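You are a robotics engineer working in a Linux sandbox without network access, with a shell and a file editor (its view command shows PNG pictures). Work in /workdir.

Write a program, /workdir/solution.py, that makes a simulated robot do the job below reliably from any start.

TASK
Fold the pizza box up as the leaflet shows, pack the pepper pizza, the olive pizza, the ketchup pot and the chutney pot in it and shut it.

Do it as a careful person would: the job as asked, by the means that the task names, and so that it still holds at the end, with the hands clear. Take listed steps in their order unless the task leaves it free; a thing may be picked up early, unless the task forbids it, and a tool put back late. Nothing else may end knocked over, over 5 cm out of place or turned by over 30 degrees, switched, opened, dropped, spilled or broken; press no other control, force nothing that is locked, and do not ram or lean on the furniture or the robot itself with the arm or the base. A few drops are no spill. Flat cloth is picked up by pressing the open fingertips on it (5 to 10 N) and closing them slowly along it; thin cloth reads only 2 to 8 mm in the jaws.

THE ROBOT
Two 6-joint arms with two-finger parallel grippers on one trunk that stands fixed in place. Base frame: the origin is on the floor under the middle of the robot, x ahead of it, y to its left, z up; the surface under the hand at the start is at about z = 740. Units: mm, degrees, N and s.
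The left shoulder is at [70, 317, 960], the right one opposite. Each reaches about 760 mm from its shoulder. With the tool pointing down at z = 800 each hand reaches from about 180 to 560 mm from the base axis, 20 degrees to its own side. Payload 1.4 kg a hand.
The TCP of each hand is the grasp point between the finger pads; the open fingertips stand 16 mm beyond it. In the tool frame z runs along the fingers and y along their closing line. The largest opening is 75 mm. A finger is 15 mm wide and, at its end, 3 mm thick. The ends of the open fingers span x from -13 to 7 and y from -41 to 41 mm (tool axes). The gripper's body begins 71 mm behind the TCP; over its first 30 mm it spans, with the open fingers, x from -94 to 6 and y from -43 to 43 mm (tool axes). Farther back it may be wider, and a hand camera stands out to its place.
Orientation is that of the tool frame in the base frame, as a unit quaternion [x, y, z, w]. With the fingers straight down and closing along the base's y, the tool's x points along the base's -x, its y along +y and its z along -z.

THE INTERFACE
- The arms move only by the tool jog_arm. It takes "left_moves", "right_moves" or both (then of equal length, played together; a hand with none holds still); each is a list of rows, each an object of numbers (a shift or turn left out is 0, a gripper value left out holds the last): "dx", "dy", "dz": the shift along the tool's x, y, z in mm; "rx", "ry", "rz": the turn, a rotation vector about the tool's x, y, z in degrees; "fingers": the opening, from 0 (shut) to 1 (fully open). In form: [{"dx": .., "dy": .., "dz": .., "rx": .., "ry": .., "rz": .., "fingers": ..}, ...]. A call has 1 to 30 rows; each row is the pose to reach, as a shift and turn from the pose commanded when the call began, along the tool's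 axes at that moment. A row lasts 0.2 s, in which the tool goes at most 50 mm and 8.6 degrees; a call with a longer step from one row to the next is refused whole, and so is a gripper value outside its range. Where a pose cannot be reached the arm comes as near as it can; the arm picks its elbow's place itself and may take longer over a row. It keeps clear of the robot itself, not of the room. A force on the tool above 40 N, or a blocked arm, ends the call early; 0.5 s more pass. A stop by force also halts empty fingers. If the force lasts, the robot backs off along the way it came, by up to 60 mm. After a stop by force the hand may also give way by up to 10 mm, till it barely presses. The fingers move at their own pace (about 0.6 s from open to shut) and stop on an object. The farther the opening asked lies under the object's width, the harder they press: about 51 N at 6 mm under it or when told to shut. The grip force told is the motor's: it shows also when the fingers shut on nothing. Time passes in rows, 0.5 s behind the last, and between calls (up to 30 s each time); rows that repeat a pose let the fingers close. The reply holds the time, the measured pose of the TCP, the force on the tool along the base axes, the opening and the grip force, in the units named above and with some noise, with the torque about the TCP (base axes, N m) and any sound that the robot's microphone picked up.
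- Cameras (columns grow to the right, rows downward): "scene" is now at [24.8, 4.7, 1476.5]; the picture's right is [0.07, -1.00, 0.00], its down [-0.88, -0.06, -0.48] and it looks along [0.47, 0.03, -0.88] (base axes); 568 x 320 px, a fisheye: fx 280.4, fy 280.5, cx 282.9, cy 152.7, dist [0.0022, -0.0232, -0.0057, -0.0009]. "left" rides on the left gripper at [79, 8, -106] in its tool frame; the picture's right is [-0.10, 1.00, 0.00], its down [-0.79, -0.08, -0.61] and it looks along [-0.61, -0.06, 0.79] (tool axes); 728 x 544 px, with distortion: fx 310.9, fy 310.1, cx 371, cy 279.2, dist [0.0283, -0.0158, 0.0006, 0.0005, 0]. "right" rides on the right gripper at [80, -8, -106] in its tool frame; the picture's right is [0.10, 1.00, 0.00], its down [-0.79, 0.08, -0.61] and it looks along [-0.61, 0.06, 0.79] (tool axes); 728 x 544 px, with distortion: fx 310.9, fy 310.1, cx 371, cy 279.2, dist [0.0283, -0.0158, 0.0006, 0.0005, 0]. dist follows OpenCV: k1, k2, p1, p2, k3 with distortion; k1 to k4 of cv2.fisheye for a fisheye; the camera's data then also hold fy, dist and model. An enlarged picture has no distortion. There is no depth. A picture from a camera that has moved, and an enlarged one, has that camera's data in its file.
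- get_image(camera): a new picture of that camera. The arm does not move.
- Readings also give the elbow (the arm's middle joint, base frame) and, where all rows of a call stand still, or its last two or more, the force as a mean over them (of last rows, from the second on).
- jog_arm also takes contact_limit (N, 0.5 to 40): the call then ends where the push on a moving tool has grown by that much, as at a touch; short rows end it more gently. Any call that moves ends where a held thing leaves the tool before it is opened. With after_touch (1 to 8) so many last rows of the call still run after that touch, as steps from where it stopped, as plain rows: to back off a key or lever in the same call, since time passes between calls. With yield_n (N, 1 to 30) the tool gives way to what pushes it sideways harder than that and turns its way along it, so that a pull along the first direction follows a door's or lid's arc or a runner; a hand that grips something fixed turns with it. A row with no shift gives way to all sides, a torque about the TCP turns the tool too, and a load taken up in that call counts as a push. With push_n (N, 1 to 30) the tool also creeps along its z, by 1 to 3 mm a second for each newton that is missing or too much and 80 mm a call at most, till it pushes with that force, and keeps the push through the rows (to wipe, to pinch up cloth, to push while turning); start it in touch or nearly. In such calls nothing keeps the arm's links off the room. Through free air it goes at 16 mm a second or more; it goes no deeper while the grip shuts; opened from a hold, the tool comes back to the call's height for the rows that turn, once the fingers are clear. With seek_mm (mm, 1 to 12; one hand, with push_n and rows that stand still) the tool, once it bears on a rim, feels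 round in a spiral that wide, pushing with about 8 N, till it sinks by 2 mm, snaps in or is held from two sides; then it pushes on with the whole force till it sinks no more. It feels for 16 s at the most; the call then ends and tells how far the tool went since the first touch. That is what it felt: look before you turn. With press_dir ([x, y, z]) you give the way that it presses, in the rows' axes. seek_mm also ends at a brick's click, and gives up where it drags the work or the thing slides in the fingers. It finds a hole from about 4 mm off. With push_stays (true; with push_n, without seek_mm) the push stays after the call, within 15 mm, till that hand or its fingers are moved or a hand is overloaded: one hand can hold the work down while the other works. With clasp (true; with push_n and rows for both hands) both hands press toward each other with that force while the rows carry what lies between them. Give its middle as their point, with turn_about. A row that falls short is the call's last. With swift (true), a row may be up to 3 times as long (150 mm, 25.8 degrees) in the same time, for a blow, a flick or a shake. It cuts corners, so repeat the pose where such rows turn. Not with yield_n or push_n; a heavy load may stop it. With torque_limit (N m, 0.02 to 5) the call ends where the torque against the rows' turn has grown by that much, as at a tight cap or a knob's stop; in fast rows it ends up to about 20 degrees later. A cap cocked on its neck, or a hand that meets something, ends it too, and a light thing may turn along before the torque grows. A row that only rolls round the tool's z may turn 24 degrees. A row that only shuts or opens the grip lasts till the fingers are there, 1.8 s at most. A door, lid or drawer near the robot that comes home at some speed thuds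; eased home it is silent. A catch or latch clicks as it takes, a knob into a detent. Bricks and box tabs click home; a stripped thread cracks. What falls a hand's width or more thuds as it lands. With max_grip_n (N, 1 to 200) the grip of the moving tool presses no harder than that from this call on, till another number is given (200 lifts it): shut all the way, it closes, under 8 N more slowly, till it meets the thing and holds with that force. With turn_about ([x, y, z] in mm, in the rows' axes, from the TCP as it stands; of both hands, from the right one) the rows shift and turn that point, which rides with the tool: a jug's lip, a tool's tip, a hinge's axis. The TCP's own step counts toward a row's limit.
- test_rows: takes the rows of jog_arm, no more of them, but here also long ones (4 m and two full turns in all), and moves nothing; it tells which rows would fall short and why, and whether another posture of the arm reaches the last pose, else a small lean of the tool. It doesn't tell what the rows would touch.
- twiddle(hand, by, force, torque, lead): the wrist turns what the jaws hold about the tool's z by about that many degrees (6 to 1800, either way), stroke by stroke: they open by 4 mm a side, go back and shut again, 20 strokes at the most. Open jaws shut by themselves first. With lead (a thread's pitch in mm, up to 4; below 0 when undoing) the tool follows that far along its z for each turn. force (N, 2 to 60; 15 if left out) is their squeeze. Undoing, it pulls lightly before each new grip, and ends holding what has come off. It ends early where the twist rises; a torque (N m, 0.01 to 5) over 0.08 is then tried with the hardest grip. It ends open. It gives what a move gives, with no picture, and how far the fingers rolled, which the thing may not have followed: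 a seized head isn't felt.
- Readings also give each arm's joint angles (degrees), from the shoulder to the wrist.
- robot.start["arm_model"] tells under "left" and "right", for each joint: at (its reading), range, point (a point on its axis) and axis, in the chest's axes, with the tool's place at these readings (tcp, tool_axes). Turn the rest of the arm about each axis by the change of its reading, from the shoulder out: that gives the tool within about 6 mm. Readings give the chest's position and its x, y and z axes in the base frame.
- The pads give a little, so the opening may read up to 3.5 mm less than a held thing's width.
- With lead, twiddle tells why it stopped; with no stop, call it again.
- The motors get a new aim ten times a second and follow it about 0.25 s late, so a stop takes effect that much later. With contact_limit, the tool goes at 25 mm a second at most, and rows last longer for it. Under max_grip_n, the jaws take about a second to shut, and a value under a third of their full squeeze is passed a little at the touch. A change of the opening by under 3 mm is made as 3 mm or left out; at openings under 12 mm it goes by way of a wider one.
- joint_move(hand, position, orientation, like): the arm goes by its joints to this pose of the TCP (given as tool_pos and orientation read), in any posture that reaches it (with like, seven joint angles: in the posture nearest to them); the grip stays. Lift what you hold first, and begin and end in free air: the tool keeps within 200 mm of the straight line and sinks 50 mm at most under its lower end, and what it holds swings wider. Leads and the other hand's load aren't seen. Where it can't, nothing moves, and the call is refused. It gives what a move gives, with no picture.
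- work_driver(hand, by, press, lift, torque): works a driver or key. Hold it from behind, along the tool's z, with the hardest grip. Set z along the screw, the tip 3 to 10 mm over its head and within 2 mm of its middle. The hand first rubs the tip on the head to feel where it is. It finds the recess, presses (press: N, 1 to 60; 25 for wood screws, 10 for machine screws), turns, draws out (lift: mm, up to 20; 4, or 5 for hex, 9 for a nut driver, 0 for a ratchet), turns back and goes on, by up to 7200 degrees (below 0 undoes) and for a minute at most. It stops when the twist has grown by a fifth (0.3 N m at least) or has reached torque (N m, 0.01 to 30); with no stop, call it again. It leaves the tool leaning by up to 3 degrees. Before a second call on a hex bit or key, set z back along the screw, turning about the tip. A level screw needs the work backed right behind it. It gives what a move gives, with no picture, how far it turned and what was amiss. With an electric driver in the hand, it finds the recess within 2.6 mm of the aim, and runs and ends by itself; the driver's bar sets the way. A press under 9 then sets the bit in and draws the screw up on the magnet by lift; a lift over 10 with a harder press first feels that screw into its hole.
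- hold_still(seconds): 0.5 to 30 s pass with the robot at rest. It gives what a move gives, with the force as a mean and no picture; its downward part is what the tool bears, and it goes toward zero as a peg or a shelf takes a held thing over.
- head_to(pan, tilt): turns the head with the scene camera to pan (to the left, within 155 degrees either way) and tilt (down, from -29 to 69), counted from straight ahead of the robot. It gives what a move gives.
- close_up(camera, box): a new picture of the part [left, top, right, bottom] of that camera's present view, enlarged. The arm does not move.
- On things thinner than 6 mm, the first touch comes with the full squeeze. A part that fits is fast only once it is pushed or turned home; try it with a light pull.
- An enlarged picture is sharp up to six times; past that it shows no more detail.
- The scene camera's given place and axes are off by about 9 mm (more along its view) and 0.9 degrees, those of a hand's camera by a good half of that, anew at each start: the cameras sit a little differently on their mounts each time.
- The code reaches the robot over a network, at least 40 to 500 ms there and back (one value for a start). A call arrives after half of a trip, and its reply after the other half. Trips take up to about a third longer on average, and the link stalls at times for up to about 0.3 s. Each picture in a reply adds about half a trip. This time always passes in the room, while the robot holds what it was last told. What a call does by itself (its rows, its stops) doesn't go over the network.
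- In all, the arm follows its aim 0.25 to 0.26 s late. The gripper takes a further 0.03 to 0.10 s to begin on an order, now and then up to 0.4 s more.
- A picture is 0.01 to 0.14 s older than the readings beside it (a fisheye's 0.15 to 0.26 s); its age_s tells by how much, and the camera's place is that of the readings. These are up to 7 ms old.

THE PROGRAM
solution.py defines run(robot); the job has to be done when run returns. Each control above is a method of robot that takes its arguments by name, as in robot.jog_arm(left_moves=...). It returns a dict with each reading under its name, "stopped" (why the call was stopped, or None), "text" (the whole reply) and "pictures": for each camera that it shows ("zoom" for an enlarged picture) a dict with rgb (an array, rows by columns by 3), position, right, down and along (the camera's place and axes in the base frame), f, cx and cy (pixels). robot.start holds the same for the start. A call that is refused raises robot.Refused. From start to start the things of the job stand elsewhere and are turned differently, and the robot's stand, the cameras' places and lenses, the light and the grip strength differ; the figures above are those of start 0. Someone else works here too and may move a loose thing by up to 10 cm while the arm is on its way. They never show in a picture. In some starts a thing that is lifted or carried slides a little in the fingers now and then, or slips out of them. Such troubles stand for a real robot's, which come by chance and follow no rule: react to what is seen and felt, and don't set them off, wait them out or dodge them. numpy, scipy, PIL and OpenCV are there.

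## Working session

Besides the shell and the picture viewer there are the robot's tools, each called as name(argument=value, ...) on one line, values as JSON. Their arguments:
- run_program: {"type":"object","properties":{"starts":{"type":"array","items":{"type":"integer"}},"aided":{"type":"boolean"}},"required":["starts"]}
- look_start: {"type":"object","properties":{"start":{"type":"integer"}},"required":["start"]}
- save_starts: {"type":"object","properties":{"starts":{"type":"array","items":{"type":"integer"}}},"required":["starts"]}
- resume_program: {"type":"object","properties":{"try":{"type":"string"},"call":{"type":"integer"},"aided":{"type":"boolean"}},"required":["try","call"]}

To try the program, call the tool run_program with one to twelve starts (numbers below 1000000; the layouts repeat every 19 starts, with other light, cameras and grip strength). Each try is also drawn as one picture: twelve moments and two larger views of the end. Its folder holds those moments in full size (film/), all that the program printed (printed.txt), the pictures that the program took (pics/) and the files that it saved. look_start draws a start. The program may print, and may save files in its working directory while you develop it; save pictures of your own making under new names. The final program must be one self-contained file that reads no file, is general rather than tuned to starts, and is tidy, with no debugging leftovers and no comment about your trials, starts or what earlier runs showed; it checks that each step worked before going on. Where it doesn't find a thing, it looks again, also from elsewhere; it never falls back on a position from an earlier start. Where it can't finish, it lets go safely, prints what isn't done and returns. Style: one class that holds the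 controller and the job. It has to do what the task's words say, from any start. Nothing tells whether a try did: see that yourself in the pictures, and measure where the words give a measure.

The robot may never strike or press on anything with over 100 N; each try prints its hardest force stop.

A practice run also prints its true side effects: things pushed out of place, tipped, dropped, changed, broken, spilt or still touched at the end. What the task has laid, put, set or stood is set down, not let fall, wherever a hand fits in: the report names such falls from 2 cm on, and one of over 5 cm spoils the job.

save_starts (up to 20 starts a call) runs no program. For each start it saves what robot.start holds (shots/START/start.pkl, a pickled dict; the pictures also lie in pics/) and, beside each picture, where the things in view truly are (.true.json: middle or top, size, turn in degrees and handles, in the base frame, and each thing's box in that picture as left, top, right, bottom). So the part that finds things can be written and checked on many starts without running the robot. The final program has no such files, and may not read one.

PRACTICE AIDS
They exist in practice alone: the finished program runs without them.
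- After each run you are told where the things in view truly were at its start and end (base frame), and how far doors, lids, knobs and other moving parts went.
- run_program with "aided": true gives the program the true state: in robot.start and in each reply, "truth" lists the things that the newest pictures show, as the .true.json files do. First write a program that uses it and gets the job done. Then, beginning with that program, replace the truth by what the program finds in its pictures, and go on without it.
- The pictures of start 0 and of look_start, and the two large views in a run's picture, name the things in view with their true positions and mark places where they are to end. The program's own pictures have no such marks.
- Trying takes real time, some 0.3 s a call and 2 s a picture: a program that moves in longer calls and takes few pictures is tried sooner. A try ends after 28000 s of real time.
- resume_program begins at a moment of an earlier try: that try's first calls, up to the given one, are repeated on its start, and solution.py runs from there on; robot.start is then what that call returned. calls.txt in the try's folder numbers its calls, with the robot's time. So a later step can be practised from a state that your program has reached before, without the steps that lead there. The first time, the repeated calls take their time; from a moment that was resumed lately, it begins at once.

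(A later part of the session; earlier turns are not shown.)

```bash
cd /workdir && cat src/b_arm.py src/c4_box.py
```

```text
    # ---------------------------------------------------------------- kinematics

    @staticmethod
    def chain(hand, q):
        """The TCP, the tool's axes, and the shoulder, elbow, wrist and roll joints at the joint angles q."""
        s = MIRROR[hand]
        frame = about(2, s * q[..., 0])
        joints = [vec(60, -300 * s, 960) + 20 * frame[..., 0]]
        pitches = np.cumsum(q[..., 1:4], -1) - [0, ELBOW_BEND, 0]
        for i, length in enumerate((UPPER_ARM, FOREARM, WRIST)):
            link = frame @ about(1, pitches[..., i])
            joints.append(joints[-1] + length * link[..., 2])
        axes = link @ about(0, s * (q[..., 4] - 90)) @ about(2, s * q[..., 5])
        return joints[-1] + axes @ WRIST_TO_TCP, axes, joints

    @staticmethod
    def solve(hand, position, axes):
        """The joint angles for a pose of the TCP; out of reach, the arm is stretched toward it."""
        s = MIRROR[hand]
        w = position - axes @ WRIST_TO_TCP - vec(60, -300 * s, 960)
        swing = np.degrees(np.arctan2(w[..., 1], w[..., 0]))
        m = about(2, -swing) @ axes
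        pitch = np.degrees(np.arctan2(m[..., 0, 2], m[..., 2, 2])) % 360
        yaw = np.degrees(np.arcsin(np.clip(-m[..., 1, 2], -1, 1)))
        n = about(0, -yaw) @ about(1, -pitch) @ m
        roll = np.degrees(np.arctan2(n[..., 1, 0], n[..., 0, 0]))
        c, sn = cos_sin(pitch)
        r, z = np.hypot(w[..., 0], w[..., 1]) - 20 - WRIST * sn, w[..., 2] - WRIST * c
        bend = np.arccos(np.clip((r * r + z * z - UPPER_ARM ** 2 - FOREARM ** 2) / (2 * UPPER_ARM * FOREARM), -1, 1))
        shoulder = np.degrees(np.arctan2(r, z) - np.arctan2(FOREARM * np.sin(bend), UPPER_ARM + FOREARM * np.cos(bend)))
        elbow = np.degrees(bend) + ELBOW_BEND
        return np.stack([s * swing, shoulder, elbow, pitch - shoulder - elbow, 90 + s * yaw, s * roll], -1)

    def joint_margin(self, hand, q):
        q = q - self.offsets[hand]
        return np.minimum(q - JOINT_MIN, JOINT_MAX - q).min(-1)

    def read_pose(self, hand):
        return vec(*self.reading[hand + '_tool_pos']), Rotation.from_quat(self.reading[hand + '_orientation']).as_matrix()

    def joints(self, hand):
        """The true joint angles, by the readings and the calibration."""
        return self.solve(hand, *self.read_pose(hand)) + self.offsets[hand]

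    def aimed_joints(self, hand):
        return self.solve(hand, *self.aim[hand]) + self.offsets[hand] - self.trim[hand]

    def pose(self, hand):
        return self.chain(hand, self.joints(hand))[:2]

    def force(self, hand):
        return vec(*self.reading[hand + '_contact_force'])

    def spring(self, hand, q, point, force):
        """How far the soft joints must be aimed past q for a point of the tool to push with this force."""
        position, axes, _ = self.chain(hand, q + np.vstack([np.zeros(6), 0.01 * np.eye(6)]))
        moved = position + axes @ point
        torque = (moved[1:] - moved[0]) @ force / np.radians(0.01) / 1000
        return np.clip(np.degrees(torque / STIFFNESS), -9.5, 9.5)

    # ---------------------------------------------------------------- motion

    def call(self, control, **arguments):
        reply = getattr(self.robot, control)(**arguments)
        if 'left_tool_pos' in reply:
            self.reading = reply
        self.heard += str(reply.get('heard', ''))
        return reply

    def play(self, paths, **options):
        """Plays rows of true joint angles and opening (7 numbers each), for one hand or for both together.
        Gives why it ended early, or None, and the number of rows that are done."""
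        count = max(len(path) for path in paths.values())
        for first in range(0, count, 30):
            moves, ends = {}, {}
            for hand, path in paths.items():
                rows = np.asarray(path)[np.minimum(np.arange(first, min(first + 30, count)), len(path) - 1)]
                position, axes, _ = self.chain(hand, rows[:, :6] - self.offsets[hand] + self.trim[hand])
                origin, frame = self.aim[hand]
                values = np.c_[(position - origin) @ frame, turn_vector(frame.T @ axes), np.clip(rows[:, 6] / OPEN, 0, 1)]
                moves[hand + '_moves'] = [dict(zip(('dx', 'dy', 'dz', 'rx', 'ry', 'rz', 'fingers'), row))
                                          for row in values.tolist()]
                ends[hand] = (position[-1], axes[-1]), rows[-1, 6]
                self.adrift[hand] |= np.diff(np.r_[self.opening[hand], rows[:, 6]]).max() > 0.5
            reply = self.call('jog_arm', **moves, **options)
            short = [f'{key}: {reply[key]}' for key in reply if 'hand out of reach' in key]
            stopped = reply['stopped'] or ''.join(short)
            for hand, (aim, opening) in ends.items():
                self.aim[hand] = self.read_pose(hand) if stopped else aim
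                self.opening[hand] = opening
                self.adrift[hand] |= bool(short)
            if stopped:
                row = re.search(r'row (\d+)', stopped)
                return stopped, first + (int(row[1]) if row else 0)
        return None, count

    def anchor(self, hand):
        """Makes sure of the commanded pose, from which the rows count: letting go of a thing shifts it."""
        if not self.adrift[hand]:
            return
        position, axes = self.read_pose(hand)
        try:
            self.call('joint_move', hand=hand, position=position.tolist(), like=self.reading[hand + '_joint angles'],
                      orientation=Rotation.from_matrix(axes).as_quat().tolist())
            self.adrift[hand], self.aim[hand] = False, (position, axes)
        except self.robot.Refused:
            pass

    def rows_through(self, hand, waypoints, step=45.0, spin=8.0):
        """Rows from the present aim through the waypoints, straight in the joints between them."""
        rows = [np.r_[self.aimed_joints(hand), self.opening[hand]]]
        for waypoint in waypoints:
            for count in itertools.count(1):
                part = np.linspace(rows[-1], waypoint, count + 1)
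                position, axes, _ = self.chain(hand, part[:, :6])
                turns = np.linalg.norm(turn_vector(axes[:-1].transpose(0, 2, 1) @ axes[1:]), axis=1)
                if np.linalg.norm(np.diff(position, axis=0), axis=1).max() <= step and turns.max() <= spin:
                    break
            rows += list(part[1:])
        return rows[1:]

    def waypoint(self, hand, place, axes, opening=None, finger=0, force=(0, 0, 0)):
        """Joint angles and opening that put a fingertip (-1, 1, or 0 for between them) at a place, pushing."""
        opening = self.opening[hand] if opening is None else opening
        point = vec(0, finger * opening / 2, TIP)
        q = self.solve(hand, place - axes @ point, axes)
        return np.r_[q + self.spring(hand, q, point, vec(*force)), opening]

    def fingertip(self, hand, finger=0):
        position, axes = self.pose(hand)
        return position + axes @ vec(0, finger * self.reading[hand + '_grip_width'] / 2, TIP)

    def move(self, waypoints, step=12.0, rest=0, holding=False, **options):
        """Moves each hand through its waypoints; a stop by force is trouble. Tells whether a hold has lasted."""
        paths = {hand: self.rows_through(hand, points, step) for hand, points in waypoints.items()}
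        paths = {hand: path + path[-1:] * rest for hand, path in paths.items()}
        for _ in range(5):
            stopped, done = self.play(paths, **options)
            if not stopped or holding and 'left the tool' in stopped:
                return not stopped
            if 'left the tool' not in stopped and 'out of reach' not in stopped:
                break
            paths = {hand: self.rows_through(hand, path[done:] or path[-1:]) for hand, path in paths.items()}
        raise Trouble(f'the arm was stopped: {stopped}')

    def bear_down(self, hand, row, finger, force):
        """Trims the aim till the fingertip presses down with this force."""
        for _ in range(3):
            lacking = force - self.force(hand)[2]
            if abs(lacking) < 3.5:
                break
            tip = vec(0, finger * row[6] / 2, TIP)
            self.trim[hand] = self.trim[hand] + self.spring(hand, row[:6], tip, -np.clip(lacking, -10, 10) * Z)
            self.move({hand: [row]})

    def settle(self, hand, goal, step=20.0):
        """Goes to a waypoint in free air and trims the aim till the joints have got there."""
        self.anchor(hand)
        self.move({hand: [goal]}, step)
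        for _ in range(6):
            lacking = goal[:6] - self.joints(hand)
            if np.linalg.norm(self.chain(hand, goal[:6])[0] - self.pose(hand)[0]) < 1.5 and abs(lacking).max() < 1.2:
                break
            self.trim[hand] = np.clip(self.trim[hand] + 0.8 * lacking, -3, 3)
            self.move({hand: [goal]})

    # ---------------------------------------------------------------- keeping clear

    @staticmethod
    def hand_balls(opening):
        fingers = FINGER_BALLS + [0, opening / 2, 0, 0]
        return np.vstack([fingers, fingers * [1, -1, 1, 1], HAND_BALLS])

    def arm_balls(self, hand, q, opening):
        """Middles and radii of balls that fill the hand and the arm."""
        position, axes, (shoulder, elbow, wrist, roll) = self.chain(hand, q)
        balls = self.hand_balls(opening)
        across = unit(np.cross(wrist - elbow, elbow - shoulder))
        knee = elbow + 58 * np.cross(across, wrist - elbow) / FOREARM + 14 * (wrist - elbow) / FOREARM
        links = [roll + 66 * np.cross(across, roll - wrist) / WRIST, (wrist + roll) / 2, wrist, 0.75 * wrist + 0.25 * knee,
                 (wrist + knee) / 2, 0.25 * wrist + 0.75 * knee, knee, elbow, (2 * elbow + shoulder) / 3, (elbow + 2 * shoulder) / 3]
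        middles = position[..., None, :] + balls[:, :3] @ np.swapaxes(axes, -1, -2)
        return np.concatenate([middles, np.stack(links, -2)], -2), np.r_[balls[:, 3], LINK_RADII]

    def room_distance(self, points):
        """Distance from the platform, the leaflet and whatever else stands on the table."""
        distance = box_distance(points, *PLATFORM)
        for origin, yaw, low, high, lean in self.obstacles.values():
            local = (points - origin) @ about(2, yaw)
            d = box_distance(local, low, high)
            if lean:
                c, s = cos_sin(lean)
                d = np.maximum(d, local[..., 2] * s - (local[..., 1] - low[1]) * c)
            distance = np.minimum(distance, d)
        return distance

    def things_distance(self, points, skip=(), things=None):
        """Distance from the tray, the pizzas and the pots."""
        distance = np.full(points.shape[:-1], 1e3)
        for name, pose in (self.things if things is None else things).items():
            if name not in skip:
                size = vec(*SIZES[name.split()[-1]])
                origin, frame = self.box_frame(pose)
                local = (points - origin) @ frame
                if name.endswith('pot'):
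                    local[..., 0], local[..., 1] = np.hypot(local[..., 0], local[..., 1]), 0
                low, high = size * [-0.5, -0.5, 0], size * [0.5, 0.5, 1] + FLOOR * Z * (name != 'tray')
                distance = np.minimum(distance, box_distance(local, low, high))
        return distance

    def card_distance(self, points, angles, skip=()):
        """Distance of points in the box frame from the box's panels."""
        distance = np.full(points.shape[:-1], 1e3)
        for name, (axes, shift) in self.panel_frames(angles).items():
            if name not in skip:
                outline = np.array(PANELS[name][3])
                low, high = np.r_[outline.min(0), 0], np.r_[outline.max(0), CARD]
                distance = np.minimum(distance, box_distance((points - shift) @ axes, low, high))
        return distance

    @staticmethod
    def gap(first, second):
        """The least room between the balls of the two arms."""
        a, ra, b, rb = (np.float32(part) for part in (first[0], first[1] + ARM_MARGINS, second[0], second[1] + ARM_MARGINS))
        squares = (a * a).sum(-1)[..., :, None] + (b * b).sum(-1)[..., None, :] - 2 * a @ np.swapaxes(b, -1, -2)
        return (np.sqrt(np.maximum(squares, 0)) - ra[:, None] - rb).min((-1, -2))

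    def clearance(self, hand, q, opening):
        """How far the arm stays from everything at these joint angles, beyond what the other arm needs."""
        middles, radii = self.arm_balls(hand, q, opening)
        other = self.arm_balls(OTHER[hand], self.joints(OTHER[hand]), self.opening[OTHER[hand]])
        distance = np.minimum(self.room_distance(middles), np.minimum(self.things_distance(middles), middles[..., 2] - TABLE) - 12)
        if self.box is None:
            distance = np.minimum(distance, middles[..., 2] - TABLE - 100)
        else:
            distance = np.minimum(distance, self.card_distance(self.in_box(middles), self.angles) - 12)
        return np.minimum((distance - radii).min(-1), self.gap((middles, radii), other) - 25)

    def route(self, hand, goal, opening):
        """Waypoints through free air to the goal's joint angles."""
        ends = np.array([self.aimed_joints(hand), goal])
        width = max(opening, self.opening[hand])
        at_ends = self.clearance(hand, ends, width)
        places = self.chain(hand, ends)[0]
        even = np.linspace(0, 1, 10)[1:]
        shares = np.array([even ** 1.7, even, even, 1 - (1 - even) ** 1.7])[..., None]

        def shortfalls(vias):
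            corners = np.concatenate([np.tile(ends[0], (len(vias), 1, 1)), vias, np.tile(goal, (len(vias), 1, 1))], 1)
            steps = np.diff(corners, axis=1)
            q = corners[:, :-1, None] + steps[:, :, None] * shares
            away = np.linalg.norm(self.chain(hand, q)[0][..., None, :] - places, axis=-1)
            wanted = np.minimum((at_ends - 3 + 0.2 * away).min(-1), 30)
            return np.maximum(wanted - self.clearance(hand, q, width), 0), np.linalg.norm(steps, axis=-1)

        best = ends[0] + (goal - ends[0]) * vec(0.2, 0.5, 0.8)[:, None]
        if shortfalls(best[None])[0].max() == 0:
            return [goal]
        for number in range(24):
            noise = self.random.normal(size=(30, 3, 6)) + self.random.normal(size=(30, 1, 6))
            vias = best + noise * [8, 10, 12, 14, 10, 10] * self.random.uniform(0.1, 1.3, (30, 1, 1))
            vias[0], vias[1:8, :, 1] = best, vias[1:8, :, 1] - (15 if number == 0 else 0)
            vias = np.clip(vias, JOINT_MIN + self.offsets[hand] + 4, JOINT_MAX + self.offsets[hand] - 4)
            lacking, lengths = shortfalls(vias)
            worst = lacking.max((1, 2))
            chosen = np.argmin(30 * worst + (lacking.mean(2) * lengths).sum(1) + lengths.sum(1))
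            best = vias[chosen]
            if worst[chosen] < number / 4:
                break
        if worst[chosen] > 20:
            raise Trouble(f'no free way for the {hand} arm')
        return list(best) + [goal]

    def travel(self, hand, goal, rest=0):
        """Goes through free air to a waypoint."""
        self.trim[hand] = np.zeros(6)
        self.anchor(hand)
        self.move({hand: [np.r_[q, goal[6]] for q in self.route(hand, goal[:6], goal[6])]}, 45, rest)

    def park(self, *hands):
        for hand in hands:
            if abs(self.aimed_joints(hand) - PARKED).max() > 8:
                self.travel(hand, np.r_[PARKED, OPEN])

    # ---------------------------------------------------------------- the box's shape

    def box_frame(self, box=None):
        """The origin and axes of a pose on the table: x, y, turn and, where a hand has seen it so, height."""
        box = self.box if box is None else box
        return np.concatenate([box[..., :2], TABLE + box[..., 3:].sum(-1, keepdims=True)], -1), about(2, box[..., 2])

    def in_box(self, points):
        origin, axes = self.box_frame()
        return (points - origin) @ axes

    def in_room(self, points):
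        origin, axes = self.box_frame()
        return origin + np.asarray(points, float) @ axes.T

    @staticmethod
    def panel_frames(angles):
        """For each panel, the turn and shift that take it from the flat blank to its folded place."""
        shape = np.shape(angles['lid'])
        frames = {'base': (np.tile(np.eye(3), shape + (1, 1)), np.zeros(shape + (3,)))}
        for name, (parent, crease, axis, _) in PANELS.items():
            if parent:
                axes, shift = frames[parent]
                pivot, fold = vec(*crease, CARD / 2), about(abs(axis).argmax(), axis.sum() * angles[name])
                frames[name] = axes @ fold, shift + apply(axes, pivot - fold @ pivot)
        return frames

    @staticmethod
    def border_points(spacing=5.0):
        """Points round all panels of the flat blank: their panels, places and outward directions, and the panels
        whose creases they lie on (0 at a cut edge)."""
        borders = []
        loops = [(number, panel[3], 1) for number, panel in enumerate(PANELS.values())] + [(0, SLOT, -1), (0, mirrored(SLOT), -1)]
        for number, outline, sign in loops:
            for a, b in zip(np.array(outline), np.roll(outline, -1, 0)):
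                count = max(1, int(np.linalg.norm(b - a) / spacing))
                points = a + (b - a) * (np.arange(count)[:, None] + 0.5) / count
                normal = sign * unit(b - a)[::-1] * [1, -1]
                creases = np.max([inside(panel[3], points + 0.7 * normal) * (other != number) * max(other, number)
                                  for other, panel in enumerate(PANELS.values())], 0)
                borders += [(number, np.r_[point, CARD / 2], np.r_[normal, 0], crease) for point, crease in zip(points, creases)]
        return [np.array(column) for column in zip(*borders)]

    # ---------------------------------------------------------------- seeing how far the box is folded

    def box_maps(self, view):
        """What speaks for card at each pixel of a view; and its blue, its paleness and which pixels count."""
        pale, _, bright = self.colours(view)
        dark = cv2.morphologyEx(np.uint8(bright < -1.1), cv2.MORPH_OPEN, np.ones((7, 7)))
        seen = ~self.hidden(view) & (cv2.dilate(dark, np.ones((9, 9))) == 0)
        floor = self.table_room(self.on_table(view, self.pixels(view), 0)) < 8
        card = np.float32((np.clip(pale, 0.15, 0.75) - 0.45) / 0.6 * (seen & ~floor))
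        blue = cv2.GaussianBlur(np.log(view['rgb'][..., 2] + np.float32(20)), (0, 0), 1.0)
        return cv2.resize(card, None, fx=0.5, fy=0.5, interpolation=cv2.INTER_AREA), np.float32(np.dstack([blue, np.clip(pale / 0.3 - 0.8, 0, 1), seen]))

    def placed_panels(self, view, states):
        """The panels' axes and shifts in the room, and the camera's place in their frames, for some states of the box:
        four numbers of its pose, two of a tilt that stands for the error of a hand's camera, and the creases' angles."""
        origin, frame = self.box_frame(states[:, :4])
        pivot, tilt = view['position'] + 140 * view['axes'][:, 2], turn(states[:, 4:6] @ np.eye(2, 3))
        origin, frame = pivot + apply(tilt, origin - pivot), tilt @ frame
        axes, shifts = (np.stack(part, 1) for part in zip(*self.panel_frames(dict(zip(self.angles, states[:, 6:].T))).values()))
        axes, shifts = frame[:, None] @ axes, origin[:, None] + apply(frame[:, None], shifts)
        return axes, shifts, ((view['position'] - shifts)[..., None, :] @ axes)[..., 0, :]

    def edge_evidence(self, view, image, borders, states, width):
        """For each state of the box and each point of its borders: the point on the face that the camera sees, its pixel,
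        the way across the edge there, how much it counts, how sure an edge lies within about a width, and how far off."""
        panel, places, outward, crease = borders
        axes, shifts, eyes = self.placed_panels(view, states)
        faces = places + CARD / 2 * Z * np.sign(eyes[:, panel, 2:] - CARD / 2)
        points, inner, ahead = (shifts[:, panel] + apply(axes[:, panel], faces + step) for step in (0, -outward, np.cross(Z, outward)))
        pixels, depth = self.project(view, points)
        along = self.project(view, ahead)[0] - pixels
        across = unit(along)[..., ::-1] * [1, -1]
        facing = ((pixels - self.project(view, inner)[0]) * across).sum(-1) * depth / view['f'][0]
        across *= np.sign(facing)[..., None]
        folded = np.where(crease > 0, 0.5 * np.clip((abs(states[:, 5 + crease]) - 8) / 20, 0, 1), 1)
        weight = folded * np.minimum(np.linalg.norm(along, axis=-1), 1.6) * np.clip(6 * abs(facing), 0.3, 1) * (depth > 40)
        for number, outline in enumerate(self.outlines):
            local, eye = (points - shifts[:, number, None]) @ axes[:, number] - CARD / 2 * Z, eyes[:, number, None]
            crossing = local[..., :2] + (eye - local)[..., :2] * local[..., 2:] / (local[..., 2:] - eye[..., 2:] + 1e-6)
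            weight *= ~((local[..., 2] * np.sign(eye[..., 2]) < -2) & ((crossing > outline.min(0)) & (crossing < outline.max(0))).all(-1))

        offsets = np.linspace(-1, 1, 17) * max(2.2 * width, 8)
        line = np.float32(np.clip(pixels[..., None, :] + offsets[:, None] * across[..., None, :], -9, 9999)).reshape(len(states), -1, 2)
        blue, pale, seen = np.moveaxis(cv2.remap(image, line, None, cv2.INTER_LINEAR).reshape(*weight.shape, -1, 3), -1, 0)
        step = np.log1p(np.maximum(abs(blue[..., :-2] - blue[..., 2:]) - 0.012, 0) / 0.03) / 2.5
        polarity = np.where((blue[..., :-2] < blue[..., 2:]) & (crease == 0)[:, None], 0.3, 1)
        support = step ** 2 * polarity * pale[..., :-2] * seen[..., :-2] * seen[..., 2:] * np.exp(-(offsets[1:-1] / width) ** 2 / 2)
        total = support.sum(-1) + 1e-6
        return points, across, weight * seen[..., 8], total / (total + 0.25), support @ offsets[1:-1] / total

    def card_agreement(self, view, card, states):
        """How well the box's outline in each state covers what looks like card."""
        axes, shifts, eyes = self.placed_panels(view, states)
        covered = np.zeros((len(states),) + card.shape, np.uint8)
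        for number, outline in enumerate(self.outlines):
            face = shifts[:, number] + CARD * axes[:, number, :, 2] * (eyes[:, number, 2:] > CARD / 2)
            pixels = self.project(view, face[:, None] + outline @ axes[:, number, :, :2].transpose(0, 2, 1))[0]
            for mask, polygon in zip(covered, np.int32(np.clip(4 * pixels - 2, -3e4, 3e4))):
                cv2.fillPoly(mask, [polygon], 1, shift=3)
        return np.array([cv2.sumElems(cv2.bitwise_and(card, card, mask=mask))[0] for mask in covered])

    def fit_box(self, view, doubts, doubt=11.0):
        """The pose and the angles of the box that agree best with a view. The doubts tell by how much the angles
        of the creases may be off, twice that at most; the doubt tells how far the box may have moved."""
        card, image = self.box_maps(view)
        near = view['camera'] in HANDS
        expected = np.r_[self.box[:3], 0, 0, 0, list(self.angles.values())]
        spread = np.r_[doubt, doubt, min(doubt / 2.5, 20), (3, 1.2, 1.2) if near else (0.5, 0.1, 0.1), [max(doubts[name], 0.1) for name in self.angles]]
        free = np.flatnonzero(spread > 0.4)
        lowest = np.maximum(expected[6:] - 2 * spread[6:], [-60 if name.endswith('ear') else -3 for name in self.angles])
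        highest = np.minimum(expected[6:] + 2 * spread[6:], 135)
        states = self.random.normal(size=(48 + int(doubt ** 2 / 4), len(spread))) * np.r_[[0.5] * 3, [0] * 3, np.where(spread[6:] > 3, 1.1, 0)]
        states = expected + spread * states
        states[:, 6:] = np.clip(states[:, 6:], lowest, highest)
        states = np.vstack([expected, states[np.argsort(-self.card_agreement(view, card, states))[:47]]])
        borders = [column[::2] for column in self.borders]
        borders = [column[self.edge_evidence(view, image, borders, states[:24], 2)[2].any(0)] for column in borders]

        for width, keep in ((12, 48), (9, 48), (6, 48), (4, 14), (3, 14), (2.5, 5), (2, 5), (2, 1)):
            points, across, weight, sure, offset = self.edge_evidence(view, image, borders, states, width)
            scores = (weight * (sure - 0.2)).sum(1) - np.log1p(((states - expected) / spread) ** 2).sum(1)
            if keep < len(states):
                scores += self.card_agreement(view, card, states) / 25
            if keep == 1:
                break
            best = np.argsort(-scores)[:keep]
            states, across, weight, offset = states[best], across[best], (weight * sure)[best] / (2 + width) ** 2, offset[best]
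            probes = states[:, None] + np.vstack([0 * spread, 0.1 * np.eye(len(spread))[free]])
            axes, shifts, _ = self.placed_panels(view, probes.reshape(-1, len(spread)))
            pixels = self.project(view, shifts[:, borders[0]] + apply(axes[:, borders[0]], borders[1]))[0].reshape(keep, len(free) + 1, -1, 2)
            slopes = ((pixels[:, 1:] - pixels[:, :1]) * across[:, None]).sum(-1) / 0.1
            stiffness = 1 / (spread ** 2 + (states - expected) ** 2)[:, free]
            normal = slopes * weight[:, None] @ slopes.transpose(0, 2, 1) + np.eye(len(free)) * (stiffness + 0.003)[:, None]
            pull = apply(slopes, weight * offset) + stiffness * (expected - states)[:, free]
            states[:, free] += np.linalg.solve(normal, pull[..., None])[..., 0]
            states[:, 6:] = np.clip(states[:, 6:], lowest, highest)
        best = scores.argmax()
        return states[best, :4], dict(zip(self.angles, states[best, 6:])), (weight * sure)[best].sum() / (weight[best].sum() + 1) * 100
```

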